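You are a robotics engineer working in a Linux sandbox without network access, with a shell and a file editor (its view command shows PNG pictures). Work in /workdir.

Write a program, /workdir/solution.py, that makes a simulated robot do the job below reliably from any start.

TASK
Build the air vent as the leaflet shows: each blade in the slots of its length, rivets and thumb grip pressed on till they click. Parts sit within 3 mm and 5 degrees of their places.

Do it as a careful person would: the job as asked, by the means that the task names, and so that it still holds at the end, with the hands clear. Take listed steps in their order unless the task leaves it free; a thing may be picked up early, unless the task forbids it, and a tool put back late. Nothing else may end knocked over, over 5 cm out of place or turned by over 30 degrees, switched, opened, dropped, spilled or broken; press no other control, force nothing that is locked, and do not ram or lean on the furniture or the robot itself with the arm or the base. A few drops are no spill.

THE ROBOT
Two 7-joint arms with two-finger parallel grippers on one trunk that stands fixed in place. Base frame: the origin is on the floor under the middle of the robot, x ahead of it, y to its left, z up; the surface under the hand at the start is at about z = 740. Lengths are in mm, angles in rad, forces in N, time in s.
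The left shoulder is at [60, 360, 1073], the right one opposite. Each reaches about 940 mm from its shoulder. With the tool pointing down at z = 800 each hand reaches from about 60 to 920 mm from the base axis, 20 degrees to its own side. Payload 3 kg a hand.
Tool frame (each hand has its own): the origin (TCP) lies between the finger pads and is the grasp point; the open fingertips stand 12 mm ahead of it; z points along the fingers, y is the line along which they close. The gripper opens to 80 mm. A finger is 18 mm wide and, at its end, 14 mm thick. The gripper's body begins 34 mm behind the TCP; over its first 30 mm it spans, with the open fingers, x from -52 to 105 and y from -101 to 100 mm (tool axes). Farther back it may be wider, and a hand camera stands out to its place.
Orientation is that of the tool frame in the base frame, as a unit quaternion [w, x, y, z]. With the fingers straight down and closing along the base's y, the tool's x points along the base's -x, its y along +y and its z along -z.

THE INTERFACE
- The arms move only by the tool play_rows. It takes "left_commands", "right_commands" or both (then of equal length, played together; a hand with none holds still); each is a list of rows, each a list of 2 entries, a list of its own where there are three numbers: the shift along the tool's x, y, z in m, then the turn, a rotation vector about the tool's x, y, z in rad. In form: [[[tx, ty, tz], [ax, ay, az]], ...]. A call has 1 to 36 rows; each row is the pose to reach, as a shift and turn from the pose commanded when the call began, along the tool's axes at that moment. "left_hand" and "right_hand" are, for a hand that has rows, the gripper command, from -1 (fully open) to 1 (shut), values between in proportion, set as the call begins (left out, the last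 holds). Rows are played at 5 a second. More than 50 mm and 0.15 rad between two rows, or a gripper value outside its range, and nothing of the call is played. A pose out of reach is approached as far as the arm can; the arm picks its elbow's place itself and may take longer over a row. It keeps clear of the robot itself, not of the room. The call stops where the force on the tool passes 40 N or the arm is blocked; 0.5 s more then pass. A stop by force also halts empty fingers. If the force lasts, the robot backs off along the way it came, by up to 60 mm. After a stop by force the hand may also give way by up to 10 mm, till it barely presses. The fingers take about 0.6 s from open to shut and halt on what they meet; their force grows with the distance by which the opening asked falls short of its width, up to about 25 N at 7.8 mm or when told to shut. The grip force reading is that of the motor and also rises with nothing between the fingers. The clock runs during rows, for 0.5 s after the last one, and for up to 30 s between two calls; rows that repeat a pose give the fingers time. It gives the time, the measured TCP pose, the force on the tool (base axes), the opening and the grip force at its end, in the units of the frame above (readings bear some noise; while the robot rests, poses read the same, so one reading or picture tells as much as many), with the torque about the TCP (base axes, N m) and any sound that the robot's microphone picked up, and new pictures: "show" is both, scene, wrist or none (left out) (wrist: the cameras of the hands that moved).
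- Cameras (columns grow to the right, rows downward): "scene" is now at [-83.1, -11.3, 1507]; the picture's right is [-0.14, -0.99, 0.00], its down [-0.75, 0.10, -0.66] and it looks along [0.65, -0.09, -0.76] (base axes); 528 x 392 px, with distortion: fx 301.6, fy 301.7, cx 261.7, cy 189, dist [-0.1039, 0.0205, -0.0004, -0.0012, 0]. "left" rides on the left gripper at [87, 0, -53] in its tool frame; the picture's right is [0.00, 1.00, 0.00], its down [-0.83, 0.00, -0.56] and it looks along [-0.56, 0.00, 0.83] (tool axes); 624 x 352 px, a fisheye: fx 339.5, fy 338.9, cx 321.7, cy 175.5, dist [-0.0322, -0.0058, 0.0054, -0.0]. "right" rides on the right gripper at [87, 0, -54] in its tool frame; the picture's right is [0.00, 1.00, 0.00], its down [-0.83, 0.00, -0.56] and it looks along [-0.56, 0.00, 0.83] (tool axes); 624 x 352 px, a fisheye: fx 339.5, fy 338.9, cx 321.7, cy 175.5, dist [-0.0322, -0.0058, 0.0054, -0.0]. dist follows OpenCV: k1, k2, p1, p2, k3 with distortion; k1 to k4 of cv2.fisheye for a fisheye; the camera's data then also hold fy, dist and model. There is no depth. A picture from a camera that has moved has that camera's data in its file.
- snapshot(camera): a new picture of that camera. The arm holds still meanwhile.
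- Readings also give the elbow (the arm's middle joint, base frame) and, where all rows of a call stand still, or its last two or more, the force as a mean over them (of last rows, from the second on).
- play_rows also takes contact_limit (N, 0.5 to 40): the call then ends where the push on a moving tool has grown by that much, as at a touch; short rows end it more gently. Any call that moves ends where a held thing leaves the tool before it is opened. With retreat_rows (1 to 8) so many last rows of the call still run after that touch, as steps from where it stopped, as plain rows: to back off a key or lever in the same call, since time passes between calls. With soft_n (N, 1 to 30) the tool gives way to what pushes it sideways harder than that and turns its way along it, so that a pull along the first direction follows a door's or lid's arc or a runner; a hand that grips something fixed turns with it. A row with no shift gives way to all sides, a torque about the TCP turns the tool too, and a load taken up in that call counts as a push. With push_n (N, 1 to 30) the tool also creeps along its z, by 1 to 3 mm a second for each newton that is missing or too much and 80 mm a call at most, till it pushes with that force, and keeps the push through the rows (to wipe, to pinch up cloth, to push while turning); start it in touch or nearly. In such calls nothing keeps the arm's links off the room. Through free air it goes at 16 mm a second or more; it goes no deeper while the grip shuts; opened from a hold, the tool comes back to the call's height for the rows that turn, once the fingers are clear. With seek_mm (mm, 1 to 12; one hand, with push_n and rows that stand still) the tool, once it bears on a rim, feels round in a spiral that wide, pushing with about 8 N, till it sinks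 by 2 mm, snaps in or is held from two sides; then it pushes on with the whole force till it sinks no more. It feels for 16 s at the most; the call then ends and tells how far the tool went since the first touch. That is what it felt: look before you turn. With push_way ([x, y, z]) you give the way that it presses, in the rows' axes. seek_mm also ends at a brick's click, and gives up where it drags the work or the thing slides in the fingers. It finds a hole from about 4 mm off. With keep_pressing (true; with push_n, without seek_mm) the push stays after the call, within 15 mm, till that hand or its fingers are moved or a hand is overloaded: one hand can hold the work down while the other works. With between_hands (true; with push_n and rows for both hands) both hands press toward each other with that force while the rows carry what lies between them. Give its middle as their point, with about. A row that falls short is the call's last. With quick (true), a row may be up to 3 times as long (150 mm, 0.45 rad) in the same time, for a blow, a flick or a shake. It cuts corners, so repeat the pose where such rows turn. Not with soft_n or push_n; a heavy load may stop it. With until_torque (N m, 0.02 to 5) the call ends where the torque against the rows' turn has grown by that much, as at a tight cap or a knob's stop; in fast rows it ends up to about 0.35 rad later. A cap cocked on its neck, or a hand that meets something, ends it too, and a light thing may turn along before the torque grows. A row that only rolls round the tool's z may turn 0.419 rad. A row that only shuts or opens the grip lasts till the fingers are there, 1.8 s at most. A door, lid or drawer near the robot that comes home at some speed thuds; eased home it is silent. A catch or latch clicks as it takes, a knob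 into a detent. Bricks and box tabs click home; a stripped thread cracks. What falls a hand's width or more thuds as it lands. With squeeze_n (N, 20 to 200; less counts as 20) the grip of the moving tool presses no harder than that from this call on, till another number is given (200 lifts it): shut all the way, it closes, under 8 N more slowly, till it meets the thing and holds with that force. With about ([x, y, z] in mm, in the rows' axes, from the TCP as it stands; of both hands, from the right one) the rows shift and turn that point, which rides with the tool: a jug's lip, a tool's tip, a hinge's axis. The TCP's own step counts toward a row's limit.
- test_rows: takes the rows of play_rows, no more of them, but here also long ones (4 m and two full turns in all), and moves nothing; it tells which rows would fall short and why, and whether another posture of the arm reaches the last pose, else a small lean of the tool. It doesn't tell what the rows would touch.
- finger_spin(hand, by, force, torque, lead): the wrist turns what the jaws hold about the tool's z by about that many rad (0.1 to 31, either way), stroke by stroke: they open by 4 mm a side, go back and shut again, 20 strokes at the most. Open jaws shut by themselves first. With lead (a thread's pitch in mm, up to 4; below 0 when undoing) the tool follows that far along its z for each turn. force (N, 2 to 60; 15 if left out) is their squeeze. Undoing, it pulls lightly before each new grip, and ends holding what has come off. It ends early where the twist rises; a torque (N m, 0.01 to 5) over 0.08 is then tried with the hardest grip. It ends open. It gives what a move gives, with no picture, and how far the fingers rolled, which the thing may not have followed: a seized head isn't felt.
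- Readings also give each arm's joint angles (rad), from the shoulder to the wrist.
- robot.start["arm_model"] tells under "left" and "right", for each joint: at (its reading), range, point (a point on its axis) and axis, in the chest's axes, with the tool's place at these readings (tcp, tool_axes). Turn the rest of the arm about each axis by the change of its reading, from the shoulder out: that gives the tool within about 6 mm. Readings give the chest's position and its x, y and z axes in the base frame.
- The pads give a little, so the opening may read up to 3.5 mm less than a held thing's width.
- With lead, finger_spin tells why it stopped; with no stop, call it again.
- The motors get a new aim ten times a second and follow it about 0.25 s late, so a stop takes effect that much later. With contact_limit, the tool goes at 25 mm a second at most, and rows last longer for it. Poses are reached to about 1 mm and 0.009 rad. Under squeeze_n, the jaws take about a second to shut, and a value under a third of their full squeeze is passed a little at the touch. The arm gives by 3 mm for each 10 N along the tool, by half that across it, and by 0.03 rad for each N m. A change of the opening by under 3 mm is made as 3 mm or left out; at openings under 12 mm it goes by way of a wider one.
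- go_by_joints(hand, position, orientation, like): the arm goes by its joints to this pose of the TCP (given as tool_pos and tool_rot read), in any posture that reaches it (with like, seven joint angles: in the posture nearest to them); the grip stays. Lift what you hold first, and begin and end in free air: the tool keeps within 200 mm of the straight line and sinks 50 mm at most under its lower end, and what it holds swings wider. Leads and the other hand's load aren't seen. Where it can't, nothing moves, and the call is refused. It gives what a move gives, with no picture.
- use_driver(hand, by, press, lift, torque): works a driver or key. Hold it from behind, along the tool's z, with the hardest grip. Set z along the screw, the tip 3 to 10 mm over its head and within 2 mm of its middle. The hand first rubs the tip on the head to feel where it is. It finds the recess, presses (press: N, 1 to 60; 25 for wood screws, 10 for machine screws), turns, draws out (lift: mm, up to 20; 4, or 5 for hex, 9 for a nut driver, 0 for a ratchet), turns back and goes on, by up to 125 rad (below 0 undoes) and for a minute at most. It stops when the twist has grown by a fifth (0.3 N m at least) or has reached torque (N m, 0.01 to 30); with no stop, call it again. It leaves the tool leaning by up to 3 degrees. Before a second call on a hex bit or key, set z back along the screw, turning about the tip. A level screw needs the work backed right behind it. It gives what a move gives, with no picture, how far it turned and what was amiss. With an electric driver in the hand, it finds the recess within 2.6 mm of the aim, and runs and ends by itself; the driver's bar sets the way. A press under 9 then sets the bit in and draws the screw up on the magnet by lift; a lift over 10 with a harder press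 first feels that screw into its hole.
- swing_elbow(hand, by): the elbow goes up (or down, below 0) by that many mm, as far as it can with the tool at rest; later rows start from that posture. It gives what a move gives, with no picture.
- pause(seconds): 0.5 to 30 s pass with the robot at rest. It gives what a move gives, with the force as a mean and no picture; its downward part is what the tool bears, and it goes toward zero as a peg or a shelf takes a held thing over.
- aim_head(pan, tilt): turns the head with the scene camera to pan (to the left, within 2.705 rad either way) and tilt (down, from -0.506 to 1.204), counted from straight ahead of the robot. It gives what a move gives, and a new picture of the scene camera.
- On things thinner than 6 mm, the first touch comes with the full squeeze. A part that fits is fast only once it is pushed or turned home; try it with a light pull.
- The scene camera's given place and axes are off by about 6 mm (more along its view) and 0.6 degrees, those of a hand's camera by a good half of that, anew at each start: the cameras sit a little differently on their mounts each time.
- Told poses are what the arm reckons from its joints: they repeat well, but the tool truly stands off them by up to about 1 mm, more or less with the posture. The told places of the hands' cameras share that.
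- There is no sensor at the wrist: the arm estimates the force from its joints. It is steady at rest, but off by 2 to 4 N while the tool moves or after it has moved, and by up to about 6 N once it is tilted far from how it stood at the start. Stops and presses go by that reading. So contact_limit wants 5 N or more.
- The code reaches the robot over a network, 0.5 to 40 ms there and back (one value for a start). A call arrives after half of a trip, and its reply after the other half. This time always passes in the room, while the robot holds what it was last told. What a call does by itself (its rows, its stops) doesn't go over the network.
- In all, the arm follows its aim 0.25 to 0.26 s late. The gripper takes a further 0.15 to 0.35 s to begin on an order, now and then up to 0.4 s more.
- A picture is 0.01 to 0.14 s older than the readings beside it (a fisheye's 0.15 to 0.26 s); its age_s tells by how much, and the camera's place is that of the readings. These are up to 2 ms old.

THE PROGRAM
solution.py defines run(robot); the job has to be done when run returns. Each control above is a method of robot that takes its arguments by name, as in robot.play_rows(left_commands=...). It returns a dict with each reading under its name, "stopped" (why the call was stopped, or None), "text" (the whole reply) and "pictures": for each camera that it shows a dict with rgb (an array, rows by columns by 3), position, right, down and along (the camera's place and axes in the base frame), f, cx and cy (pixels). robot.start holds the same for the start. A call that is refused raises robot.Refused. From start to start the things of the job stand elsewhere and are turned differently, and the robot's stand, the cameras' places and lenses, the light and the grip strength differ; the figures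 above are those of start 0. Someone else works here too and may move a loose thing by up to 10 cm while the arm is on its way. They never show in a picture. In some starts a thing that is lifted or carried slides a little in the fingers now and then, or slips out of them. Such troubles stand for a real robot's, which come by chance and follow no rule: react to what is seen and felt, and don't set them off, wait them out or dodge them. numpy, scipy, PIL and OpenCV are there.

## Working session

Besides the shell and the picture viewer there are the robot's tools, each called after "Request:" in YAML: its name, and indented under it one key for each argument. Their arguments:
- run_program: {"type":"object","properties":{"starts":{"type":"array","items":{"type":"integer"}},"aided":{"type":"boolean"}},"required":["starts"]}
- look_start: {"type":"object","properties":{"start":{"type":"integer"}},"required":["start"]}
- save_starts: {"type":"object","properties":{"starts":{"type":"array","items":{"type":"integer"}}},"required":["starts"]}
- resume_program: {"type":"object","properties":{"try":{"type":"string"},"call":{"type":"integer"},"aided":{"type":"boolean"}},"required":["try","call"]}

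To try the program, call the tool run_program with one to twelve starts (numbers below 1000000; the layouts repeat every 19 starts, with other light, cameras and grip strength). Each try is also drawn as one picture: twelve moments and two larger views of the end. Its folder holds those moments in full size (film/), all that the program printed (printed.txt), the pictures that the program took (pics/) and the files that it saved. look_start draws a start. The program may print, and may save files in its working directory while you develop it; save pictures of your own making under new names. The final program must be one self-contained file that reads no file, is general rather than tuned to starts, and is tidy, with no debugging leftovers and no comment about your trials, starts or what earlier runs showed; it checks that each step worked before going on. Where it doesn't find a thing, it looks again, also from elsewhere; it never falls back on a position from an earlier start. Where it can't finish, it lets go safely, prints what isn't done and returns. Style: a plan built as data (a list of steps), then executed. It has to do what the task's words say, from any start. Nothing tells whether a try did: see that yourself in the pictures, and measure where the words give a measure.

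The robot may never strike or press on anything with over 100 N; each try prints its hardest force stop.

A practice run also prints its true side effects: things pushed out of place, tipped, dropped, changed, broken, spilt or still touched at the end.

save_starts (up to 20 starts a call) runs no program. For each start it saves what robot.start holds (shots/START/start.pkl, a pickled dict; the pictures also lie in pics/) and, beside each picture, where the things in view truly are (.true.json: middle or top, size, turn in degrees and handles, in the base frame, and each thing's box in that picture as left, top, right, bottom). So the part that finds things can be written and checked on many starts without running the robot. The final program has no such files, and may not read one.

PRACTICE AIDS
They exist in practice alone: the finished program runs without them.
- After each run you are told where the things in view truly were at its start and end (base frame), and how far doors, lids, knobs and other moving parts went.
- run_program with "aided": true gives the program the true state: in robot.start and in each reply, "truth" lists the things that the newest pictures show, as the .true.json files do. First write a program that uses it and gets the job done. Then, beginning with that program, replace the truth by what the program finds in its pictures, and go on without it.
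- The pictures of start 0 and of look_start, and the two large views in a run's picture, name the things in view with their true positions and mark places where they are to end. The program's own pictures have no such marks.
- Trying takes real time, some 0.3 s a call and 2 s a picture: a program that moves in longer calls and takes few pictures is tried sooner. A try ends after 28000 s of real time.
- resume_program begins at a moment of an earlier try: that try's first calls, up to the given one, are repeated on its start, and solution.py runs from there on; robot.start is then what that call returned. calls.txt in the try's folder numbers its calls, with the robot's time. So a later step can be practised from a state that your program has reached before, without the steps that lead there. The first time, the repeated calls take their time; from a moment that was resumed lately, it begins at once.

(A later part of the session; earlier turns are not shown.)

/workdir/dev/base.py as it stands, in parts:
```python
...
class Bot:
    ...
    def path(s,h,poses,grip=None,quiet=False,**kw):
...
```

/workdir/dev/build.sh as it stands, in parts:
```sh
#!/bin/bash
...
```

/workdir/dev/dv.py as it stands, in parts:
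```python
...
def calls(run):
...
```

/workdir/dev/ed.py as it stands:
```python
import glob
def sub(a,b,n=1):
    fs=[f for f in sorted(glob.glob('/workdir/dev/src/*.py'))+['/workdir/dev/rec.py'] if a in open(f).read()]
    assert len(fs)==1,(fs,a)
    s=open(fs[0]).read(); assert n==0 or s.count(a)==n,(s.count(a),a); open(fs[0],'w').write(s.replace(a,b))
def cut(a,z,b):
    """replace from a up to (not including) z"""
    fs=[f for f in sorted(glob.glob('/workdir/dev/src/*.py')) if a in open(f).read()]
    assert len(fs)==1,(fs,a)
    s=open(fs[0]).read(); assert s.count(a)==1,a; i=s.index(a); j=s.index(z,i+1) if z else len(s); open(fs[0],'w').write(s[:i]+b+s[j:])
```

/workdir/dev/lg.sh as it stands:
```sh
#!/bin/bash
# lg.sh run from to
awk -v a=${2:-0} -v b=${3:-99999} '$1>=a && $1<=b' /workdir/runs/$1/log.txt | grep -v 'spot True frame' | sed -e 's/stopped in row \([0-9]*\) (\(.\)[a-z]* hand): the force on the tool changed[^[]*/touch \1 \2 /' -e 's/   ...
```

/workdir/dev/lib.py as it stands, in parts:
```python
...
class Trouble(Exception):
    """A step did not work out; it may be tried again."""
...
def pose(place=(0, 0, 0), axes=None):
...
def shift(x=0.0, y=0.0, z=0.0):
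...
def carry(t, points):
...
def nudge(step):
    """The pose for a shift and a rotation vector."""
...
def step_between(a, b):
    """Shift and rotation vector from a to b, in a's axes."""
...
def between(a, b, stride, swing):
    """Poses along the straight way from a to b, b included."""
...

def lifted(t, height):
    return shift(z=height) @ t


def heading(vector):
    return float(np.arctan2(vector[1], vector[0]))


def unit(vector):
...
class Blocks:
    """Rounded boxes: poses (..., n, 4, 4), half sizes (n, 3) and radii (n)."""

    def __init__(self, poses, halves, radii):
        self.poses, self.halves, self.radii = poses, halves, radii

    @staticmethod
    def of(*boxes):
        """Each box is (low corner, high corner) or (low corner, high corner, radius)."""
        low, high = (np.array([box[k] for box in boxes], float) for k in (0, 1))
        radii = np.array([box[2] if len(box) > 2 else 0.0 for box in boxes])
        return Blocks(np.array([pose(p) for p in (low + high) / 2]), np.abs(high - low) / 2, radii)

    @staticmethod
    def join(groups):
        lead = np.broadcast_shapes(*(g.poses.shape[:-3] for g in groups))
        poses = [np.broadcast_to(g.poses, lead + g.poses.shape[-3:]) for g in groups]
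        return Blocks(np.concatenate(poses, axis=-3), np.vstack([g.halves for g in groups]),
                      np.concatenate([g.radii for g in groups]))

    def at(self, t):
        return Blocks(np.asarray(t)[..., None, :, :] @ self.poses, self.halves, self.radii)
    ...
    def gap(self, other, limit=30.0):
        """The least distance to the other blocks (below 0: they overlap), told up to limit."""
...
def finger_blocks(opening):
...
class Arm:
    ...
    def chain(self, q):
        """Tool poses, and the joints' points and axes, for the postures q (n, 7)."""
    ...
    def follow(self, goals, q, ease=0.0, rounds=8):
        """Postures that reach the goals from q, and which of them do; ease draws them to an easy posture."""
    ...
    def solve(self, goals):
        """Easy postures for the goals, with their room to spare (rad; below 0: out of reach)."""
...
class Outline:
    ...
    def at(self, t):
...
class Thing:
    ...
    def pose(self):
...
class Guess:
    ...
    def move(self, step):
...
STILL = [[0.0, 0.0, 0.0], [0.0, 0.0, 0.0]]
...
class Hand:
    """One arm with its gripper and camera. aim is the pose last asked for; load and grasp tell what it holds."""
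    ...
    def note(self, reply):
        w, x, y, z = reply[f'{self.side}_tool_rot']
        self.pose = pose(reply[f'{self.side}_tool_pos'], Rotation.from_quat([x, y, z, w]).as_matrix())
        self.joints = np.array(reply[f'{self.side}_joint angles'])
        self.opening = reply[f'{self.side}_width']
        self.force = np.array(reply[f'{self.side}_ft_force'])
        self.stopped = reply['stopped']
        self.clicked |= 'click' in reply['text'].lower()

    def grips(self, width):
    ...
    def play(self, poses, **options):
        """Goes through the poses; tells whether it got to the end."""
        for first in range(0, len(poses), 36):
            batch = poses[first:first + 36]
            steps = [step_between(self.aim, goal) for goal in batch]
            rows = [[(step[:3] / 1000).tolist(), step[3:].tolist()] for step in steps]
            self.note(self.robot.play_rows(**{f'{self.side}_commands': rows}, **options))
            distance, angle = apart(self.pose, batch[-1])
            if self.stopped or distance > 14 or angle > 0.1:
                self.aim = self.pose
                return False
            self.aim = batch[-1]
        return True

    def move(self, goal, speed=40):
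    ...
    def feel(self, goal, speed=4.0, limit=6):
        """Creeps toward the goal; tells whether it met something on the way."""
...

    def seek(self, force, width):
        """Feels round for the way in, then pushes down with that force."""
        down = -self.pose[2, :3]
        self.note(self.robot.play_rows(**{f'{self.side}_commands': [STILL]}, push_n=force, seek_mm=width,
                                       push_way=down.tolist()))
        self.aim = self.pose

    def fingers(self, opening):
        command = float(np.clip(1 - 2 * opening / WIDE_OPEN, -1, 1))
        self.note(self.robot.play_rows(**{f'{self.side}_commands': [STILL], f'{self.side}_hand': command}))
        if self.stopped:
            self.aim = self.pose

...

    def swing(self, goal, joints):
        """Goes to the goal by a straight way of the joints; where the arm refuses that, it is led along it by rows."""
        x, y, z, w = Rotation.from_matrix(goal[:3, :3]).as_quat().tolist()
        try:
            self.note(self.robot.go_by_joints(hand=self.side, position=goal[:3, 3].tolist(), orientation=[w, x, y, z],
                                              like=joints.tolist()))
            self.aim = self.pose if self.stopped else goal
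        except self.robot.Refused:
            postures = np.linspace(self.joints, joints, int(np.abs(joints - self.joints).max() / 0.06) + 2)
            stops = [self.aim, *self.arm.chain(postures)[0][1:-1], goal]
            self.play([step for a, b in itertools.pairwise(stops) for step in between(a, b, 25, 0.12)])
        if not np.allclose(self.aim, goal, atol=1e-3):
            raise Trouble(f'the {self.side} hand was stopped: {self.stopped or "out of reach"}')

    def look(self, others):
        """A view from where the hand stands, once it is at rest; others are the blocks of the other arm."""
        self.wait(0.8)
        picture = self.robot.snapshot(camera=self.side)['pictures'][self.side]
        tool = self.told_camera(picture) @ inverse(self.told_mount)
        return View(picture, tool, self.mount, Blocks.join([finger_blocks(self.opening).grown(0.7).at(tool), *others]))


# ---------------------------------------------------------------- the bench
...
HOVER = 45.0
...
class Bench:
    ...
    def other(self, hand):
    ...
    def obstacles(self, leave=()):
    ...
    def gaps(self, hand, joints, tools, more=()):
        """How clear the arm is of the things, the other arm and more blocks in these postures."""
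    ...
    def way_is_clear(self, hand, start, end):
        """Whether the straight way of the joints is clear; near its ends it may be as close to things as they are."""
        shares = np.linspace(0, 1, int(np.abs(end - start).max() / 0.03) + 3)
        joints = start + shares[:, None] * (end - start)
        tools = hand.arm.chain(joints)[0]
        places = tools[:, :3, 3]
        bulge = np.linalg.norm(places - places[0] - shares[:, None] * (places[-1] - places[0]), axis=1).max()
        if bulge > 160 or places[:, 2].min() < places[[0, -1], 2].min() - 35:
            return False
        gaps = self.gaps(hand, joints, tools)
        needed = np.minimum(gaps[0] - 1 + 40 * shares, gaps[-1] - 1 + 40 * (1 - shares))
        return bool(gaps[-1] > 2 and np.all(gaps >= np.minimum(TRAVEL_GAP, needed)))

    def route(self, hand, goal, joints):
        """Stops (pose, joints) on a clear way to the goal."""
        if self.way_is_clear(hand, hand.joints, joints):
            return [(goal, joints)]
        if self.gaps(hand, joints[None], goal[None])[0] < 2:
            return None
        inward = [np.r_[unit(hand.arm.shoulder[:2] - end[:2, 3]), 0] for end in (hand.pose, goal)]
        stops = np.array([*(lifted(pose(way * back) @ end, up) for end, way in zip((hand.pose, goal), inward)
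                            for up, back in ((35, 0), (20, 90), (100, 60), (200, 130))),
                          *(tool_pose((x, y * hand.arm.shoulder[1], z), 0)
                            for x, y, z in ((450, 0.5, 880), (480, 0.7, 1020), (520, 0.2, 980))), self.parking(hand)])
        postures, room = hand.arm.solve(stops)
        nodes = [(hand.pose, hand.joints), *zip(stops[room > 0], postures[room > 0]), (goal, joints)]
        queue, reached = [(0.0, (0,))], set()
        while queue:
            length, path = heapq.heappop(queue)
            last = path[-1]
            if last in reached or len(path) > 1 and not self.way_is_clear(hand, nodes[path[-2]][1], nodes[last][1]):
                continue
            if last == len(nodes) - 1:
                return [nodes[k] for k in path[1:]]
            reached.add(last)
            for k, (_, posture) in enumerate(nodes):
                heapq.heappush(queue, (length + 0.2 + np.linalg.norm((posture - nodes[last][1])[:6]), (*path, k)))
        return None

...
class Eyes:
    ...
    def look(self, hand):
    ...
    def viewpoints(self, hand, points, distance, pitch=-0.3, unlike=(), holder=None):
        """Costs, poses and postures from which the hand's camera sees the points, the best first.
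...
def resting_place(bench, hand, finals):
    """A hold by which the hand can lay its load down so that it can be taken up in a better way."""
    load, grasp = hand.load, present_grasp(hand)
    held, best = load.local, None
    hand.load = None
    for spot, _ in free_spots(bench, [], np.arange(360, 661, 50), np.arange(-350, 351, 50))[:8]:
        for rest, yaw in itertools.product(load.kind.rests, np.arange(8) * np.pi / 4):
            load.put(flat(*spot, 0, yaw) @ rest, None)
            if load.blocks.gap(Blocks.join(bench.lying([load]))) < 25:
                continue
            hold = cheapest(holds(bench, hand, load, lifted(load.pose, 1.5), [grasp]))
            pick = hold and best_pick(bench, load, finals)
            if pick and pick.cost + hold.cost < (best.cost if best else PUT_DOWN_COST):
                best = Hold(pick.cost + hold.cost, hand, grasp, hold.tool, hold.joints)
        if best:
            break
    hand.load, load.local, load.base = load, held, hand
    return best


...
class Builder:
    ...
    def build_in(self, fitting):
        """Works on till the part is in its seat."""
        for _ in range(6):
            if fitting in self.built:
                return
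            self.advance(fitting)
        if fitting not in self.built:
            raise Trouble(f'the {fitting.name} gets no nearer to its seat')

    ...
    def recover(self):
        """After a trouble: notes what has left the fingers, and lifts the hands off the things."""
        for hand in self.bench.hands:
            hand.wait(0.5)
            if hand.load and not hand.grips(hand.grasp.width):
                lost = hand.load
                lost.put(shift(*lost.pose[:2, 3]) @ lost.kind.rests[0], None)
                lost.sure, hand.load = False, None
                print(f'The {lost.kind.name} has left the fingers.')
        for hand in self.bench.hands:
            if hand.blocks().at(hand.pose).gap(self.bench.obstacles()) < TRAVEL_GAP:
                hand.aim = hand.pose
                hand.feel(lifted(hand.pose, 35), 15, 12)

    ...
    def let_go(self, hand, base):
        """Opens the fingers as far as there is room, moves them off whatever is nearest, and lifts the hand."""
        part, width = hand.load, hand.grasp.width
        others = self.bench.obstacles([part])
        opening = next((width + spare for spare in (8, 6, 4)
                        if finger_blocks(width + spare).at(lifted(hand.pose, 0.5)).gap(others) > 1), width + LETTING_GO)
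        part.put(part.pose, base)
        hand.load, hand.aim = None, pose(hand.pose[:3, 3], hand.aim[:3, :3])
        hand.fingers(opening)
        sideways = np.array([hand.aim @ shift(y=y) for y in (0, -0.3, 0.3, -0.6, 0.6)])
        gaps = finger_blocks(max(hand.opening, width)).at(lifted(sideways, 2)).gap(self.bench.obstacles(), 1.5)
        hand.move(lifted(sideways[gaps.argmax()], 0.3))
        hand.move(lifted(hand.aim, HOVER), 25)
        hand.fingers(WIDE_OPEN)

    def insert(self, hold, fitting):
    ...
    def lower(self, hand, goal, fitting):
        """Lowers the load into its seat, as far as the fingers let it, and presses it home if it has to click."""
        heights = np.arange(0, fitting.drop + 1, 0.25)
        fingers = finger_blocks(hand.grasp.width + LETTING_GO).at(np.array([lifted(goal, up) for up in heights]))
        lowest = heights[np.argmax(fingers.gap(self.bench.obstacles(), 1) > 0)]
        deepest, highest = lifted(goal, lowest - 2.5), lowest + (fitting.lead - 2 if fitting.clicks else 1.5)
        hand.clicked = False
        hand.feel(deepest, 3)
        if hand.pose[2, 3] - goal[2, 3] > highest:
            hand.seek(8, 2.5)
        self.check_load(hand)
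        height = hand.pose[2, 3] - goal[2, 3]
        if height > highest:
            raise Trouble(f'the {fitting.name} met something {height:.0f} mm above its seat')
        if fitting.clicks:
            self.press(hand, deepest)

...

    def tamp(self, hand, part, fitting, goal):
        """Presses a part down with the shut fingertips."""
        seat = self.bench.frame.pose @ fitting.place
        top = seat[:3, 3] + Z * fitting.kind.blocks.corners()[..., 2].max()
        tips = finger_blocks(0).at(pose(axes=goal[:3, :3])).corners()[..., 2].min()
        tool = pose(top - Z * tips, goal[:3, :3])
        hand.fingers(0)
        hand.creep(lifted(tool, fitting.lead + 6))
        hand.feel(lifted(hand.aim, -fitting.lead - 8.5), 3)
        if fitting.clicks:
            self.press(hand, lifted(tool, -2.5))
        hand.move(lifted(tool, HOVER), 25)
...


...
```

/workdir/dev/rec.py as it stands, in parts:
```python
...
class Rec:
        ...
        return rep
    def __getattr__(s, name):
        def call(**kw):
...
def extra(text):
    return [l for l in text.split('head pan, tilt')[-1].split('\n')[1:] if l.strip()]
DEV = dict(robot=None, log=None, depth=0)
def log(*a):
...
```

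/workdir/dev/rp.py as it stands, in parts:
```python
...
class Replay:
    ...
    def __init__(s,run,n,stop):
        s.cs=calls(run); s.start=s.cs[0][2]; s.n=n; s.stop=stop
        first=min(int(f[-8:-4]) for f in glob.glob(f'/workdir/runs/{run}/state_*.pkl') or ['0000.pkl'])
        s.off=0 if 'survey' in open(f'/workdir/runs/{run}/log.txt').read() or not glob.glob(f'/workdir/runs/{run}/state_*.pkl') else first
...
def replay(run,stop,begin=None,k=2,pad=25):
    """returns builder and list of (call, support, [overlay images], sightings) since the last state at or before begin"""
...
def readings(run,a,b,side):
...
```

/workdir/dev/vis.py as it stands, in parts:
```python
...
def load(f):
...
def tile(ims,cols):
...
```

```bash
cd /workdir && dev/lg.sh 017_start4 0 900 260
```

```text
478 BEGIN ('012_start4', 478, 478) [[430.3,360.1,1220.0],[668.3,-78.7,798.9],[-0.246,-0.604,0.182,2.255,0.103,1.484,-0.103],[0.295,0.75,0.15,1.709,-0.157,0.695,0.841]]
478 hand_over right cost 0.0 w5.4 (360.0,0.0,805.0 -90.0) tilt 0.79 left cost 0.0 w13 (0.0,0.0,9.6 180.0) tilt 0.00
479 REFUSED go_by_joints it found no way there; nothing moved
484 gauge_load (360.2,16.3,811.3 -90.0) slip [ 0.1 -0. -0. 0. -3.6 -0.1] 0.98/47 0.98/47 0.98/47
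489 gauge_load (360.4,16.6,810.9 -90.0) slip [ 0.2 -0. 0.1 -0. -22.4 -0.1] 0.90/103 0.88/102 0.89/100
496 insert left cost 0.1 w13 (599.8,-10.5,778.6 93.5) tilt 0.00 rivet at the wide end of the first keeper rail
500 gauge_seat (633.6,57.7,758.8 -116.4) slip [-0.9 -0. 0.3 0.1 12.5 -0. ] 0.80/53
504 gauge_seat (633.8,57.7,758.8 -116.4) slip [-0.8 -0. 0.2 0.2 36.1 -0. ] 0.67/56
507 gauge_seat (633.7,57.9,759.0 -116.4) slip [-0.7 -0.1 0.1 0.2 36.6 -0. ] 0.63/56
509 >> play_rows touch 31 l [[0.2, -0.8, 0.0], [0.5, 2.2, -2.7]]
510 >> play_rows touch 12 l [[0.3, -1.5, 0.8], [0.6, 2.4, -2.4]]
511 >> play_rows heard: snap [[-6.9, 4.2, 18.4], [0.6, 2.5, -2.5]]
512 >> play_rows stops so far: 1, the hardest at 41 N | stopped in row 18 (left hand): the force on the tool passed its limit at 41 N (the readings are from after the [[-0.5, -0.6, 2.4], [0.9, 2.3, -1.7]]
512 lower [-0.7 2.2 0.1 -5.2 -4.8 1.5] click False force [-0.5 -0.6 2.4] width 11.3
513 >> play_rows stops so far: 1, the hardest at 41 N [[0.4, -1.1, -0.9], [1.0, 2.2, -1.9]]
514 >> play_rows stops so far: 1, the hardest at 41 N [[0.4, -1.2, -0.9], [0.9, 2.3, -1.8]]
515 >> play_rows stops so far: 1, the hardest at 41 N [[1.3, -0.4, -0.6], [0.8, 2.3, -1.7]]
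516 >> play_rows stops so far: 1, the hardest at 41 N [[1.4, -0.4, -0.7], [0.8, 2.2, -1.8]]
517 >> pause stops so far: 1, the hardest at 41 N [[1.4, -0.4, -0.7], [0.6, 2.3, -1.9]]
518 misfit 0.69 [0.4 0.2 0.5 3.4 0. 0. ] 0.76/43 0.72/41 0.72/41
518 tamp left rivet@(602.2,-9.3,768.5 -115.6) rivet at the wide end of the first keeper rail (600.1,-8.6,778.2 93.6)
519 >> play_rows stops so far: 1, the hardest at 41 N [[1.4, -0.3, -0.7], [0.7, 2.3, -1.7]]
520 >> play_rows stops so far: 1, the hardest at 41 N [[1.0, -0.2, -0.4], [0.8, 2.2, -1.9]]
521 >> play_rows stops so far: 1, the hardest at 41 N [[-0.4, 0.4, 3.8], [0.9, 2.1, -1.8]]
522 >> play_rows stops so far: 1, the hardest at 41 N [[-1.1, 1.0, 5.9], [0.7, 2.0, -1.9]]
523 >> play_rows stops so far: 1, the hardest at 41 N | touch 11 l [[-0.4, 0.5, 1.2], [0.1, 2.2, -1.8]]
524 >> play_rows stops so far: 1, the hardest at 41 N [[-3.9, 4.6, 17.5], [0.2, 2.0, -2.0]]
525 >> play_rows stops so far: 2, the hardest at 42 N | stopped in row 18 (left hand): the force on the tool passed its limit at 42 N (the readings are from after the [[-0.1, -0.6, 3.0], [0.4, 2.0, -2.1]]
526 >> play_rows stops so far: 2, the hardest at 42 N [[1.3, -1.0, -0.8], [0.5, 1.9, -2.3]]
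527 >> play_rows stops so far: 2, the hardest at 42 N [[1.3, -1.0, -0.7], [0.4, 2.0, -2.2]]
528 >> pause stops so far: 2, the hardest at 42 N [[1.3, -1.0, -0.7], [0.5, 1.9, -2.0]]
529 misfit 1.31 [ 0.5 -1.2 -0.1 2.2 0.3 0. ] 0.75/29 0.68/39 0.68/39
529 locate rivet@(516.0,-204.0,746.5 -165.0)
530 >> go_by_joints stops so far: 2, the hardest at 42 N [[0.7, 1.0, -1.8], [1.7, 0.9, -2.3]]
531 >> go_by_joints stops so far: 2, the hardest at 42 N [[-1.0, 0.3, -1.0], [-0.1, 0.2, -2.4]]
532 >> play_rows stops so far: 2, the hardest at 42 N [[-0.9, 0.0, -1.1], [0.2, 0.0, -2.6]]
533 >> pause stops so far: 2, the hardest at 42 N [[-0.9, 0.1, -1.0], [0.2, 0.0, -2.4]]
535 >> go_by_joints stops so far: 2, the hardest at 42 N [[-0.7, -0.9, -0.6], [-1.4, -1.1, -1.1]]
536 >> pause stops so far: 2, the hardest at 42 N [[-0.5, -1.0, -0.7], [-1.1, -1.5, -1.3]]
537 spot True rivet@(516.3,-203.4,746.5 -160.8) 0.88/187 0.87/187 0.43/183
537 pick right cost 10.0 w13 (516.3,-203.4,755.0 -70.8) tilt 0.20 rivet@(516.3,-203.4,746.5 -160.8)
538 >> go_by_joints stops so far: 2, the hardest at 42 N [[0.0, -1.4, -0.5], [-2.0, -0.7, 0.2]]
539 >> pause stops so far: 2, the hardest at 42 N [[0.0, -1.6, -0.3], [-1.8, -0.7, -0.4]]
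540 spot True rivet@(516.2,-203.3,746.5 -161.0) 0.98/97
541 >> play_rows stops so far: 2, the hardest at 42 N [[0.0, -1.6, -0.3], [-1.7, -0.9, -0.4]]
542 >> play_rows stops so far: 2, the hardest at 42 N [[0.0, -1.7, -0.2], [-0.5, -1.3, -0.8]]
543 >> play_rows stops so far: 2, the hardest at 42 N [[0.0, -1.7, -0.4], [-0.9, -1.3, -1.0]]
544 >> play_rows stops so far: 2, the hardest at 42 N [[-0.1, -1.6, -0.5], [-1.1, -1.3, -0.8]]
545 >> play_rows stops so far: 2, the hardest at 42 N [[0.2, -1.6, -0.9], [-1.7, -1.6, -1.2]]
545 put_down right cost 4.6 w13 (360.0,-200.0,756.5 180.0) tilt 0.20
546 >> go_by_joints stops so far: 2, the hardest at 42 N [[-0.1, -1.4, -0.3], [-0.1, -1.0, -1.2]]
547 >> play_rows stops so far: 2, the hardest at 42 N [[0.5, -1.2, 0.0], [-0.1, -1.1, -1.4]]
548 >> play_rows stops so far: 2, the hardest at 42 N | touch 19 r [[0.3, -1.1, -0.3], [-0.8, -1.2, -1.3]]
549 >> play_rows stops so far: 2, the hardest at 42 N [[0.3, -1.1, -0.3], [-1.0, -1.2, -1.3]]
550 >> play_rows stops so far: 2, the hardest at 42 N [[0.3, -1.1, -0.3], [-0.8, -1.1, -1.4]]
551 >> play_rows stops so far: 2, the hardest at 42 N [[1.0, -1.3, -0.6], [-1.4, 0.2, -0.9]]
552 >> play_rows stops so far: 2, the hardest at 42 N [[0.9, -1.3, -0.6], [-1.6, 0.1, -0.6]]
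552 locate rivet@(360.2,-200.3,746.4 132.9)
553 >> go_by_joints stops so far: 2, the hardest at 42 N [[1.0, -1.4, -0.4], [-0.8, -0.7, -1.2]]
554 >> pause stops so far: 2, the hardest at 42 N [[1.1, -0.9, -0.5], [-0.1, -0.7, -1.9]]
556 >> go_by_joints stops so far: 2, the hardest at 42 N [[0.8, -1.4, -0.4], [-0.7, -2.7, -0.7]]
557 >> pause stops so far: 2, the hardest at 42 N [[0.9, -1.3, -0.5], [-0.8, -2.5, -0.5]]
558 spot True rivet@(360.0,-197.7,746.5 90.9) 0.96/189 0.98/189 0.44/183
558 pick left cost 4.2 w5.4 (344.7,-198.0,754.1 -179.1) tilt 0.00 rivet@(360.0,-197.7,746.5 90.9)
559 >> go_by_joints stops so far: 2, the hardest at 42 N [[1.4, -0.8, -0.3], [-0.6, -0.9, -0.7]]
560 >> go_by_joints stops so far: 2, the hardest at 42 N [[-0.4, -0.7, -0.2], [-0.4, -1.5, -1.2]]
561 >> go_by_joints stops so far: 2, the hardest at 42 N [[0.9, -1.8, -0.3], [-0.3, -1.6, -1.4]]
562 >> pause stops so far: 2, the hardest at 42 N [[1.1, -1.9, -0.5], [-0.1, -1.6, -1.4]]
563 spot True rivet@(360.2,-197.5,746.5 90.1) 0.89/96
564 >> play_rows stops so far: 2, the hardest at 42 N [[1.0, -1.9, -0.6], [-0.3, -1.5, -1.4]]
565 >> play_rows stops so far: 2, the hardest at 42 N [[0.6, -1.3, 0.3], [-0.2, -1.6, -1.4]]
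566 >> play_rows stops so far: 2, the hardest at 42 N [[0.3, -1.4, 0.9], [-0.2, -1.7, -1.5]]
567 >> play_rows stops so far: 2, the hardest at 42 N [[0.4, -1.5, 0.9], [-0.1, -1.6, -1.3]]
568 >> play_rows stops so far: 2, the hardest at 42 N [[-0.2, -1.3, -1.6], [-0.3, -1.7, -1.4]]
568 hand_over left cost 0.0 w5.4 (360.0,0.0,805.0 90.0) tilt 0.79 right cost 0.0 w13 (0.0,0.0,9.6 180.0) tilt 0.00
569 REFUSED go_by_joints it found no way there; nothing moved
570 >> play_rows stops so far: 2, the hardest at 42 N [[0.0, -0.5, -0.9], [-1.7, -1.6, -2.4]]
571 >> play_rows stops so far: 2, the hardest at 42 N [[0.4, -1.2, -1.5], [-1.0, -1.5, -1.7]]
572 >> go_by_joints stops so far: 2, the hardest at 42 N [[0.5, -0.3, -2.2], [-0.4, -1.2, -1.0]]
573 >> pause stops so far: 2, the hardest at 42 N [[0.6, -0.3, -2.3], [-0.2, -1.3, -0.8]]
574 gauge_load (360.0,-16.4,810.3 89.8) slip [-0. -0. 0.2 0. -0.6 0.1] 0.85/48 0.85/48 0.85/48
575 >> go_by_joints stops so far: 2, the hardest at 42 N [[0.4, -0.7, -2.4], [-0.6, -1.0, -0.8]]
576 >> go_by_joints stops so far: 2, the hardest at 42 N [[-0.3, -1.0, -2.3], [1.1, 2.0, -2.2]]
577 >> go_by_joints stops so far: 2, the hardest at 42 N [[-0.1, -1.0, -2.2], [0.2, 1.5, -2.9]]
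578 >> pause stops so far: 2, the hardest at 42 N [[-0.2, -1.1, -2.1], [0.2, 1.5, -2.6]]
579 gauge_load (359.9,-16.4,810.3 89.8) slip [-0. -0. 0.2 -0. -9.4 0.2] 0.90/103 0.90/104 0.89/104
580 >> play_rows stops so far: 2, the hardest at 42 N [[-0.1, -1.0, -2.2], [0.2, 1.4, -2.4]]
581 >> play_rows stops so far: 2, the hardest at 42 N [[-0.8, -0.5, -2.2], [0.5, 1.1, -2.5]]
582 >> play_rows stops so far: 2, the hardest at 42 N [[-0.6, -0.8, -2.4], [1.4, 0.6, -2.3]]
583 >> play_rows stops so far: 2, the hardest at 42 N [[-0.4, -0.8, -2.4], [1.3, 0.6, -2.3]]
584 >> play_rows stops so far: 2, the hardest at 42 N [[-0.7, -0.8, -2.4], [1.7, 0.5, -2.2]]
585 >> play_rows stops so far: 2, the hardest at 42 N [[-0.4, -0.6, -1.5], [1.5, 0.4, -2.2]]
586 >> pause stops so far: 2, the hardest at 42 N [[-0.3, -0.7, -1.5], [1.7, 0.2, -2.3]]
586 recover
587 >> pause stops so far: 2, the hardest at 42 N [[-0.3, -0.7, -1.5], [1.5, 0.4, -2.3]]
588 >> pause stops so far: 2, the hardest at 42 N [[-0.4, -0.7, -1.5], [1.6, 0.2, -2.1]]
588 insert right cost 0.1 w13 (669.7,125.7,778.6 -130.0) tilt 0.00 rivet at the narrow end of the first keeper rail
589 REFUSED go_by_joints it found no way there; nothing moved
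590 >> play_rows stops so far: 2, the hardest at 42 N [[-0.5, -0.5, -0.8], [0.6, 0.7, -1.6]]
591 >> play_rows stops so far: 2, the hardest at 42 N [[-0.3, -0.4, -1.0], [-0.6, -0.7, -1.4]]
592 >> go_by_joints stops so far: 2, the hardest at 42 N [[-0.2, -0.4, -1.0], [-2.1, -2.2, -0.9]]
593 >> pause stops so far: 2, the hardest at 42 N [[-0.2, -0.4, -1.1], [-1.9, -2.3, -0.6]]
594 gauge_seat (635.9,57.1,758.0 -114.7) slip [-0.3 -0.1 0.3 0.6 16.1 -0. ] 0.88/55
595 >> play_rows stops so far: 2, the hardest at 42 N [[-0.1, -0.6, -1.0], [-1.3, -1.3, -0.8]]
596 >> play_rows stops so far: 2, the hardest at 42 N [[-0.3, -0.6, -0.9], [-1.0, -0.8, 0.4]]
597 >> pause stops so far: 2, the hardest at 42 N [[-0.2, -0.6, -0.9], [-1.0, -0.7, 0.3]]
598 gauge_seat (635.9,57.1,758.2 -114.7) slip [-0.2 -0.1 0.2 0.4 6.8 -0. ] 0.86/53
599 >> play_rows stops so far: 2, the hardest at 42 N [[-0.2, -0.6, -0.9], [-0.6, -0.7, -0.2]]
600 >> play_rows stops so far: 2, the hardest at 42 N | touch 36 r [[-0.2, -0.5, -0.9], [-0.8, -0.1, 0.2]]
601 >> play_rows stops so far: 2, the hardest at 42 N | touch 14 r [[-0.2, -0.3, -1.1], [-1.0, -1.3, -0.2]]
602 >> play_rows stops so far: 2, the hardest at 42 N [[-0.2, -0.3, -1.1], [-5.2, -4.7, 15.1]]
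603 >> play_rows heard: snap | stops so far: 2, the hardest at 42 N [[-0.3, -0.3, -1.1], [-11.8, -10.8, 34.0]]
603 lower [ -2.1 -0.2 0.6 4.9 -13.7 -3.7] click False force [-11.8 -10.8 34. ] width 11.5
604 >> play_rows stops so far: 2, the hardest at 42 N [[0.3, -0.7, -1.0], [-1.2, -1.5, -1.4]]
605 >> play_rows stops so far: 2, the hardest at 42 N [[0.6, -0.5, -1.5], [-0.8, -4.0, 13.6]]
606 >> play_rows stops so far: 2, the hardest at 42 N [[0.7, -0.5, -1.4], [-1.2, -0.1, -2.1]]
606 TROUBLE in insert the right hand was stopped: out of reach
606 recover
607 >> pause stops so far: 2, the hardest at 42 N [[0.7, -0.5, -1.5], [-1.6, -0.1, -1.9]]
608 >> pause stops so far: 2, the hardest at 42 N [[0.7, -0.4, -1.5], [-1.3, -0.2, -1.8]]
608 pick left cost 0.1 w13 (669.0,127.2,776.8 35.5) tilt 0.02 rivet@(669.2,127.2,767.2 50.5)
609 >> go_by_joints stops so far: 2, the hardest at 42 N [[1.0, -0.1, -1.2], [0.0, -0.7, -0.8]]
609 TROUBLE in pick the left arm has no clear way
609 recover
610 >> pause stops so far: 2, the hardest at 42 N [[1.0, -0.1, -1.2], [-0.1, -0.6, -0.8]]
611 >> pause stops so far: 2, the hardest at 42 N [[1.0, -0.1, -1.2], [-0.1, -0.6, -0.8]]
611 pick left cost 0.1 w13 (669.0,127.2,776.8 35.5) tilt 0.02 rivet@(669.2,127.2,767.2 50.5)
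611 TROUBLE in pick the left arm has no clear way
611 recover
612 >> pause stops so far: 2, the hardest at 42 N [[1.0, -0.1, -1.2], [-0.2, -0.6, -0.8]]
613 >> pause stops so far: 2, the hardest at 42 N [[0.9, -0.2, -1.2], [-0.3, -0.5, -0.9]]
613 pick left cost 0.1 w13 (669.0,127.2,776.8 35.5) tilt 0.02 rivet@(669.2,127.2,767.2 50.5)
613 TROUBLE in pick the left arm has no clear way
613 recover
614 >> pause stops so far: 2, the hardest at 42 N [[1.0, -0.1, -1.2], [0.0, -0.7, -0.7]]
615 >> pause stops so far: 2, the hardest at 42 N [[1.0, -0.1, -1.2], [-0.1, -0.6, -0.9]]
615 recover
616 >> pause stops so far: 2, the hardest at 42 N [[0.9, -0.1, -1.2], [-0.2, -0.6, -0.9]]
617 >> pause stops so far: 2, the hardest at 42 N [[1.0, -0.1, -1.2], [0.2, -0.6, -0.8]]
617 Traceback (most recent call last):
617 END real 459 cpu 34 sim 1014.2
```

```bash
cd /workdir && python3 - <<'E'
s=open('/workdir/dev/rec.py').read()
s=s.replace("if l.strip()]","if l.strip() and not l.startswith('stops so far')]")
open('/workdir/dev/rec.py','w').write(s)
s=open('/workdir/dev/rp.py').read()
i=s.index("        first=min("); j=s.index("    def __getattr__")
s=s[:i]+"        l=open(f'/workdir/runs/{run}/log.txt').readline().split(); s.off=int(l[0]) if l[1]=='BEGIN' else 0\n"+s[j:]
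open('/workdir/dev/rp.py','w').write(s)
E
cat > dev/c15.py <<'E'
from rp import *
readings('017_start4',507,527,'left'); readings('017_start4',598,607,'right')
r=Replay('017_start4',0,0)
for n in (510,511,512,600,602,603):
    name,kw,rep=r.cs[n-r.off]; rows=[v for k,v in kw.items() if 'commands' in k][0]; print(n,len(rows),np.array(rows[-1][0])*1e3,kw.get('contact_limit'),rep.get('heard'),rep['stopped'])
print(r.cs[511-r.off][2].keys())
print(r.cs[510-r.off][2]['text'][-500:])
E
python3 dev/c15.py
```

```text
508 play_  1 [600.5, -8.7, 797.0] 11.0 43.9 [0.5, -0.4, -0.8] 762.9
509 play_  36 [600.1, -8.8, 779.5] 11.0 43.5 [0.2, -0.8, 0.0] 769.7
510 play_  14 [600.3, -8.8, 779.4] 11.0 44.0 [0.3, -1.5, 0.8] 772.6
511 play_  18 [600.7, -8.9, 778.1] 11.0 44.2 [-6.9, 4.2, 18.4] 776.7
512 play_  19 [602.4, -9.2, 778.1] 11.3 43.9 [-0.5, -0.6, 2.4] 780.7
513 play_ 0.475 1 [602.3, -9.6, 776.7] 21.2 0.2 [0.4, -1.1, -0.9] 781.6
514 play_  1 [602.3, -9.6, 776.9] 21.2 0.2 [0.4, -1.2, -0.9] 782.3
515 play_  9 [601.8, -9.8, 822.7] 21.2 0.1 [1.3, -0.4, -0.6] 784.6
516 play_ -1.0 1 [601.9, -9.6, 822.3] 80.0 0.0 [1.4, -0.4, -0.7] 786.1
517 pause  0 [601.9, -9.6, 822.3] 80.0 0.0 [1.4, -0.4, -0.7] 787.4
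519 play_ 1.0 1 [601.9, -9.6, 822.3] 0.0 33.9 [1.4, -0.3, -0.7] 789.3
520 play_  9 [601.9, -8.9, 805.1] 0.0 34.2 [1.0, -0.2, -0.4] 791.6
521 play_  36 [601.8, -8.9, 785.4] 0.0 33.8 [-0.4, 0.4, 3.8] 799.4
522 play_  2 [601.8, -9.0, 785.3] 0.0 34.0 [-1.1, 1.0, 5.9] 800.3
523 play_  11 [601.9, -8.9, 785.4] 0.0 33.8 [-0.4, 0.5, 1.2] 803.1
524 play_  15 [602.3, -9.1, 785.1] 0.0 34.3 [-3.9, 4.6, 17.5] 806.6
525 play_  18 [604.3, -9.7, 785.5] 0.5 0.5 [-0.1, -0.6, 3.0] 810.6
526 play_  10 [601.5, -8.6, 829.7] 0.0 0.0 [1.3, -1.0, -0.8] 813.1
527 play_ -1.0 1 [601.5, -8.5, 829.5] 80.0 0.0 [1.3, -1.0, -0.7] 814.6
599 play_  1 [667.1, 125.4, 796.3] 11.0 44.1 [-0.6, -0.7, -0.2] 974.2
600 play_  36 [667.3, 125.6, 778.9] 11.0 44.1 [-0.8, -0.1, 0.2] 982.0
601 play_  14 [667.7, 125.9, 778.9] 11.0 44.4 [-1.0, -1.3, -0.2] 985.7
602 play_  18 [668.0, 126.0, 778.3] 11.0 44.0 [-5.2, -4.7, 15.1] 989.8
603 play_  20 [668.8, 127.0, 777.0] 11.5 44.4 [-11.8, -10.8, 34.0] 994.3
604 play_ 0.475 1 [669.5, 127.1, 777.0] 21.4 0.0 [-1.2, -1.5, -1.4] 996.2
605 play_  1 [668.8, 125.8, 765.4] 21.6 0.4 [-0.8, -4.0, 13.6] 997.0
606 play_  10 [667.5, 125.6, 800.9] 21.4 0.1 [-1.2, -0.1, -2.1] 999.5
607 pause  0 [667.5, 125.6, 801.2] 21.4 0.0 [-1.6, -0.1, -1.9] 1000.5
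510 14 [0.28 0.02 8.02] 14 None stopped in row 12 (left hand): the force on the tool changed by as much as was asked; the commanded pose now lies on the row's line, as far along as the tool got
511 18 [ 0.35  0.04 10.32] 22 snap None
512 19 [ 0.38  0.04 11.12] 29 None stopped in row 18 (left hand): the force on the tool passed its limit at 41 N (the readings are from after the stop); the commanded pose is now the measured one
600 36 [ 0.17  0.02 21.5 ] 6 None stopped in row 36 (right hand): the force on the tool changed by as much as was asked; the commanded pose now lies on the row's line, as far along as the tool got
602 18 [ 0.1   0.03 10.43] 22 None None
603 20 [ 0.12  0.03 11.93] 29 snap None
dict_keys(['stopped', 'text', 'time_s', 'left_tool_pos', 'left_tool_rot', 'left_ft_force', 'left_torque', 'left_width', 'left_gripper_force', 'left_joint angles', 'left_elbow', 'right_tool_pos', 'right_tool_rot', 'right_ft_force', 'right_torque', 'right_width', 'right_gripper_force', 'right_joint angles', 'right_elbow', "left joints allow a turn about the tool's z of", 'chest position', 'chest axes', 'head pan, tilt', 'heard', 'pictures'])
right_gripper_force: 0.1
right_joint angles: [-0.599, 0.794, 0.997, 2.773, -0.424, -0.323, -0.984]
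right_elbow: [310.8, -448.2, 1263.1]
left joints allow a turn about the tool's z of: [3.316, -3.491]
chest position: [-0.2, -0.1, 1073.1]
chest axes: [[1.0, 0.0, 0.0001], [0.0, 1.0, 0.0], [-0.0001, 0.0, 1.0]]
head pan, tilt: [0.162, 0.939]
stopped in row 12 (left hand): the force on the tool changed by as much as was asked; the commanded pose now lies on the row's line, as far along as the tool got
```

```bash
cd /workdir && cat runs/017_start4/states.txt | cut -c1-12 | tr '\n' ' '; cat > dev/c15.py <<'E'
from rp import *
for stop in (498,592):
    b,_=replay('017_start4',stop,k=1); B=b.bench; h=[h for h in B.hands if h.load][0]; w=B.other(h); load=h.load
    print(h.side,h.pose[:3,3],w.pose[:3,3],w.opening,w.joints)
    points = carry(lifted(load.pose, -HOVER / 2), load.kind.outline.points[::len(load.kind.outline.points) // 25])
    o=b.eyes.viewpoints(w,points,160+0.6*load.kind.size,pitch=0.25,holder=h)
    print(len(o),[(round(c,2),t[:3,3].round(),bool(B.route(w,t,q))) for c,t,q in o[:8]])
    print('gap now',B.gaps(w,w.joints[None],w.pose[None]))
b,_=replay('017_start4',611,k=1); B=b.bench; L,R=B.hands
print(L.pose[:3,3],L.joints,L.opening,R.pose[:3,3],B.gaps(L,L.joints[None],L.pose[None]))
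for up,back in ((35,0),(20,90),(100,60),(200,130)):
    way=np.r_[unit(L.arm.shoulder[:2]-L.pose[:2,3]),0]; s=lifted(pose(way*back)@L.pose,up); (q,),(room,)=L.arm.solve([s]); print(q,room,B.way_is_clear(L,L.joints,q))
E
python3 dev/c15.py
```

```text
478 478 [[43 496 495 [[36 529 527 [[60 537 535 [[43 545 544 [[43 552 551 [[43 558 556 [[43 568 567 [[34 588 586 [[35 608 605 [[36 611 608 [[36 613 610 [[36 left [599.6 -10.8 823.5] [360.  -31.5 837.2] 17.5 [-0.6   0.79  1.    2.77 -0.42 -0.32 -0.98]
5 [(np.float64(2.86), array([ 499., -111.,  903.]), False), (np.float64(3.16), array([ 700., -111.,  903.]), False), (np.float64(3.7), array([ 545., -142.,  903.]), False), (np.float64(4.01), array([ 654., -142.,  903.]), False), (np.float64(4.72), array([ 600., -153.,  903.]), False)]
gap now [30.]
right [669.4 126.2 823.3] [359.9  31.3 836.9] 17.5 [-0.56  0.77  0.93  2.76 -0.58 -0.34 -0.84]
2 [(np.float64(2.5), array([615., 257., 903.]), False), (np.float64(3.17), array([669., 268., 903.]), False)]
gap now [30.]
Trouble: the left arm has no clear way.
Trouble: the left arm has no clear way.
[360.1  31.6 836.8] [-0.56  0.77  0.93  2.76 -0.58 -0.34 -0.84] 17.5 [ 430.1 -360.5 1220.1] [30.]
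[ 0.43  0.07  0.32  2.63  1.83  0.55 -2.53] 0.4027194120342794 False
[ 0.41 -0.08  0.3   2.88  1.92  0.63 -2.68] 0.15690915707703823 False
[ 0.47 -0.32  0.27  2.87  1.63  0.63 -2.25] 0.16194631439403828 False
[ 0.38 -1.    0.22  3.04  1.15  0.95 -1.71] -1.0 False
```

```bash
cd /workdir && cat > dev/c15.py <<'E'
from rp import *
cs=calls('017_start4'); last=cs[0][2]
for i,(n,kw,rep) in enumerate(cs):
    if n=='go_by_joints':
        s=kw['hand']; d=np.array(kw['like'])-last[f'{s}_joint angles']
        if last[f'{s}_width']<14: print(i+478,s,d.round(2),last[f'{s}_width'],last[f'{s}_tool_pos'],np.round(kw['position']),isinstance(rep,str))
    if isinstance(rep,dict) and 'left_width' in rep: last=rep
b,_=replay('017_start4',611,k=1); B=b.bench; L,R=B.hands
for up,back in ((35,0),(20,90),(100,60),(200,130)):
    way=np.r_[unit(L.arm.shoulder[:2]-L.pose[:2,3]),0]; s=lifted(pose(way*back)@L.pose,up); (q,),(room,)=L.arm.solve([s])
    J=np.linspace(L.joints,q,30); T=L.arm.chain(J)[0]; P=T[:,:3,3]; print(np.linalg.norm(P-np.linspace(P[0],P[-1],30),axis=1).max(),P[:,2].min(),B.gaps(L,J,T).min(), L.arm.follow(s[None],L.joints[None]))
E
python3 dev/c15.py
```

```text
479 right [ 0.2  -0.41  0.14  0.77  2.2  -0.18 -3.63] 3.5 [668.3, -78.7, 798.9] [360.   0. 805.] True
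497 left [-0.09  0.15 -0.07 -0.38 -2.16  0.07  1.96] 11.3 [360.5, 23.2, 817.8] [526.  40. 844.] False
498 left [ 0.04  0.25 -0.02 -0.38 -0.03  0.14  0.01] 11.0 [525.4, 40.4, 843.1] [600. -11. 824.] False
546 right [ 0.05 -0.24  0.1   0.38  0.77 -0.05  1.34] 11.5 [516.2, -203.4, 799.9] [ 360. -200.  802.] False
569 left [-0.37 -0.31  0.06  0.58  2.29 -0.1  -4.05] 3.5 [345.2, -197.2, 798.8] [360.   0. 805.] True
589 right [-0.27 -0.25 -0.05  0.09 -2.   -0.03  3.19] 11.0 [360.0, -23.2, 817.5] [ 450. -180.  880.] True
592 right [ 0.11  1.07  0.22 -1.63 -0.21  0.58 -0.56] 11.0 [449.8, -180.2, 880.1] [670. 126. 824.] False
Trouble: the left arm has no clear way.
Trouble: the left arm has no clear way.
144.01238225550733 753.8672321284721 -1.9439533536272293 (array([[-0.72,  0.72,  1.1 ,  2.79, -0.61, -0.25, -0.76]]), array([ True]))
147.10411202539115 749.5767259073068 -7.241490587351972 (array([[-0.87,  0.65,  1.02,  3.02, -0.73, -0.37, -0.84]]), array([ True]))
152.48981736623352 770.7102554558634 15.867782483795821 (array([[-1.31,  0.75,  1.54,  2.98, -0.79, -0.03, -0.61]]), array([ True]))
177.24248677389494 792.3989321147261 30.0 (array([[-1.9 ,  1.37,  2.03,  3.04, -0.72,  0.64, -0.55]]), array([False]))
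```

```bash
cd /workdir && cat > /tmp/e.py <<'E'
import sys; sys.path.insert(0,'/workdir/dev')
from ed import *
sub("""        self.clicked |= 'click' in reply['text'].lower()
""","""        self.clicked |= any(sound in (reply.get('heard') or '') for sound in ('snap', 'click'))
""")
sub("""            if self.stopped or distance > 14 or angle > 0.1:
                self.aim = self.pose
                return False
""","""            if self.stopped or distance > 14 or angle > 0.1:
                on_line = "row's line" in (self.stopped or '')
                self.aim = nearest_on(self.aim, batch[-1], self.pose) if on_line else self.pose
                return False
""")
sub('''def lifted(t, height):''','''def nearest_on(a, b, t):
    """The pose on the straight way from a to b that lies nearest to t."""
    step = step_between(a, b)
    return a @ nudge(step * np.clip(step_between(a, t)[:3] @ step[:3] / (step[:3] @ step[:3] + 1e-9), 0, 1))


def lifted(t, height):''')
cut('    def seek(self, force, width):','    def fingers(self','''    def push(self, force, rows=1, **options):
        """Pushes straight down with that force, and eases off again."""
        self.note(self.robot.play_rows(**{f'{self.side}_commands': [STILL] * rows}, push_n=force,
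                                       push_way=(-self.pose[2, :3]).tolist(), **options))
        self.aim = self.pose

''')
sub('hand.seek(8, 2.5)','hand.push(8, seek_mm=2.5)')
cut('    def swing(self, goal, joints):','    def look(self, others)','''    def swing(self, goal, joints):
        """Goes to the goal by a straight way of the joints, in pieces that the arm takes."""
        tools = self.arm.chain(np.linspace(self.joints, joints, int(np.abs(joints - self.joints).max() / 0.06) + 2))[0]
        places = tools[:, :3, 3]
        if (self.load and np.abs(joints - self.joints).max() > 2.2 or bulge(places) > 150
                or places[:, 2].min() < places[[0, -1], 2].min() - 35):
            halfway = (self.joints + joints) / 2
            self.swing(self.arm.chain(halfway[None])[0][0], halfway)
            return self.swing(goal, joints)
        x, y, z, w = Rotation.from_matrix(goal[:3, :3]).as_quat().tolist()
        try:
            self.note(self.robot.go_by_joints(hand=self.side, position=goal[:3, 3].tolist(), orientation=[w, x, y, z],
                                              like=joints.tolist()))
            self.aim = self.pose if self.stopped else goal
            arrived = not self.stopped
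        except self.robot.Refused:
            stops = [self.aim, *tools[1:-1], goal]
            arrived = self.play([step for a, b in itertools.pairwise(stops) for step in between(a, b, 25, 0.12)])
        if not arrived:
            raise Trouble(f'the {self.side} hand was stopped: {self.stopped or "out of reach"}')

''')
sub('''def heading(vector):''','''def bulge(places):
    """How far the places stray from an even way between the first and the last."""
    return np.linalg.norm(places - np.linspace(places[0], places[-1], len(places)), axis=1).max()


def heading(vector):''')
sub('''        places = tools[:, :3, 3]
        bulge = np.linalg.norm(places - places[0] - shares[:, None] * (places[-1] - places[0]), axis=1).max()
        if bulge > 160 or places[:, 2].min() < places[[0, -1], 2].min() - 35:
            return False
''','''        if bulge(tools[:, :3, 3]) > 200:
            return False
''')
sub('''        postures, room = hand.arm.solve(stops)
        nodes = [(hand.pose, hand.joints), *zip(stops[room > 0], postures[room > 0]), (goal, joints)]
''','''        postures, room = hand.arm.solve(stops)
        onward, reached = hand.arm.follow(stops[:4], np.tile(hand.joints, (4, 1)))
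        nodes = [(hand.pose, hand.joints), *zip(stops[room > 0], postures[room > 0]),
                 *zip(stops[:4][reached], onward[reached]), (goal, joints)]
''')
sub('''        queue, reached = [(0.0, (0,))], set()''','''        queue, visited = [(0.0, (0,))], set()''')
sub('''if last in reached or len(path)''','''if last in visited or len(path)''')
sub('''reached.add(last)''','''visited.add(last)''')
sub('for _ in range(6):\n            if fitting in self.built','for _ in range(14):\n            if fitting in self.built')
sub('''        hand.load, hand.aim = None, pose(hand.pose[:3, 3], hand.aim[:3, :3])
''','''        hand.load = None
''')
sub('''        sideways = np.array([hand.aim @ shift(y=y) for y in (0, -0.3, 0.3, -0.6, 0.6)])
        gaps = finger_blocks(max(hand.opening, width)).at(lifted(sideways, 2)).gap(self.bench.obstacles(), 1.5)
        hand.move(lifted(sideways[gaps.argmax()], 0.3))
''','''        sideways = np.array([shift(y=y) for y in (0, -0.3, 0.3, -0.6, 0.6)])
        fingers = finger_blocks(max(hand.opening, width)).at(lifted(hand.pose @ sideways, 2))
        hand.move(lifted(hand.aim @ sideways[fingers.gap(self.bench.obstacles(), 1.5).argmax()], 0.3))
''')
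cut('''    @staticmethod
    def press(hand, deepest):''','    def tamp(','''    @staticmethod
    def press(hand):
        """Pushes down, harder each time, till it clicks."""
        for force in (16, 24, 30):
            if not hand.clicked:
                hand.push(force, rows=8)

''')
sub('self.press(hand, deepest)','self.press(hand)')
sub('self.press(hand, lifted(tool, -2.5))','self.press(hand)')
sub('''                hand.aim = hand.pose
                hand.feel(lifted(hand.pose, 35), 15, 12)''','''                hand.feel(lifted(hand.aim, 35), 15, 12)''')
E
python3 /tmp/e.py;  cat > dev/e6.py <<'E'
plain_push = Hand.push
def push(self, *a, **k):
    z = self.pose[:3, 3]; plain_push(self, *a, **k); log('push', a, k, z, self.pose[:3, 3], self.force, self.stopped)
Hand.push = push
E
dev/build.sh dev/e6.py 012_start4 478
```

```text
2091 solution.pyresume at call 478
```

Request:
resume_program:
  try: "012_start4"
  call: 478

```text
start 4: the program ran to its end; ended at 1212 s after 274 calls; force stops 0; side effects: vent rail is still touched; vent rivet is still touched; picture: runs/018_start4/film.png
truly, at the start (base frame, mm): vent frame middle [577.0, 116.0, 750.0], turned 142.0 degrees; black vent blade middle [584.0, 376.0, 758.0], turned -102.0 degrees; black vent blade middle [508.0, 392.0, 758.0], turned -102.0 degrees; black vent blade middle [635.0, 365.0, 758.0], turned -102.0 degrees; silver vent blade middle [559.0, 382.0, 760.0], turned -102.0 degrees; black vent blade middle [482.0, 398.0, 758.0], turned -102.0 degrees; black vent blade middle [610.0, 371.0, 758.0], turned -102.0 degrees; black vent blade middle [533.0, 387.0, 758.0], turned -102.0 degrees; keeper rail middle [577.0, -102.0, 744.0], turned -47.0 degrees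; keeper rail middle [344.0, -100.0, 744.0], turned -26.0 degrees; push rivet middle [635.0, -293.0, 746.0], turned -127.0 degrees; push rivet middle [676.0, -82.0, 746.0], turned 162.0 degrees; push rivet middle [519.0, -210.0, 746.0], turned -71.0 degrees; push rivet middle [780.0, -238.0, 746.0], turned -111.0 degrees; red thumb grip middle [458.0, -73.0, 746.0], turned 143.0 degrees; blade rack middle [559.0, 382.0, 748.0], turned -102.0 degrees
truly, at the end (base frame, mm): vent frame middle [577.0, 94.0, 780.0], turned 148.0 degrees; black vent blade middle [608.0, 145.0, 782.0], turned -32.0 degrees; black vent blade middle [597.0, 128.0, 782.0], turned -32.0 degrees; black vent blade middle [587.0, 111.0, 782.0], turned -32.0 degrees; silver vent blade middle [576.0, 95.0, 783.0], turned -32.0 degrees; black vent blade middle [565.0, 78.0, 781.0], turned -32.0 degrees; black vent blade middle [555.0, 61.0, 781.0], turned -32.0 degrees; black vent blade middle [544.0, 44.0, 780.0], turned -32.0 degrees; keeper rail middle [641.0, 53.0, 808.0], turned -20.0 degrees; keeper rail middle [508.0, 137.0, 768.0], turned -44.0 degrees; push rivet middle [635.0, -293.0, 746.0], turned -127.0 degrees; push rivet middle [614.0, -17.0, 813.0], turned -109.0 degrees; push rivet middle [668.0, 124.0, 808.0], turned 71.0 degrees; push rivet middle [780.0, -238.0, 746.0], turned -111.0 degrees; red thumb grip middle [458.0, -73.0, 746.0], turned 143.0 degrees; leaflet middle [850.0, 69.0, 873.0], turned -88.0 degrees
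Done: put in the rivet at the wide end of the first keeper rail.
Trouble: the right hand was stopped: out of reach.
Trouble: the frame is not where it was.
Trouble: the frame is nowhere to be seen.
Trouble: the frame is nowhere to be seen.
Trouble: the frame is nowhere to be seen.
Not done: put in the rivet at the narrow end of the first keeper rail; put in the rivet at the wide end of the second keeper rail; put in the rivet at the narrow end of the second keeper rail; put in the thumb grip
```

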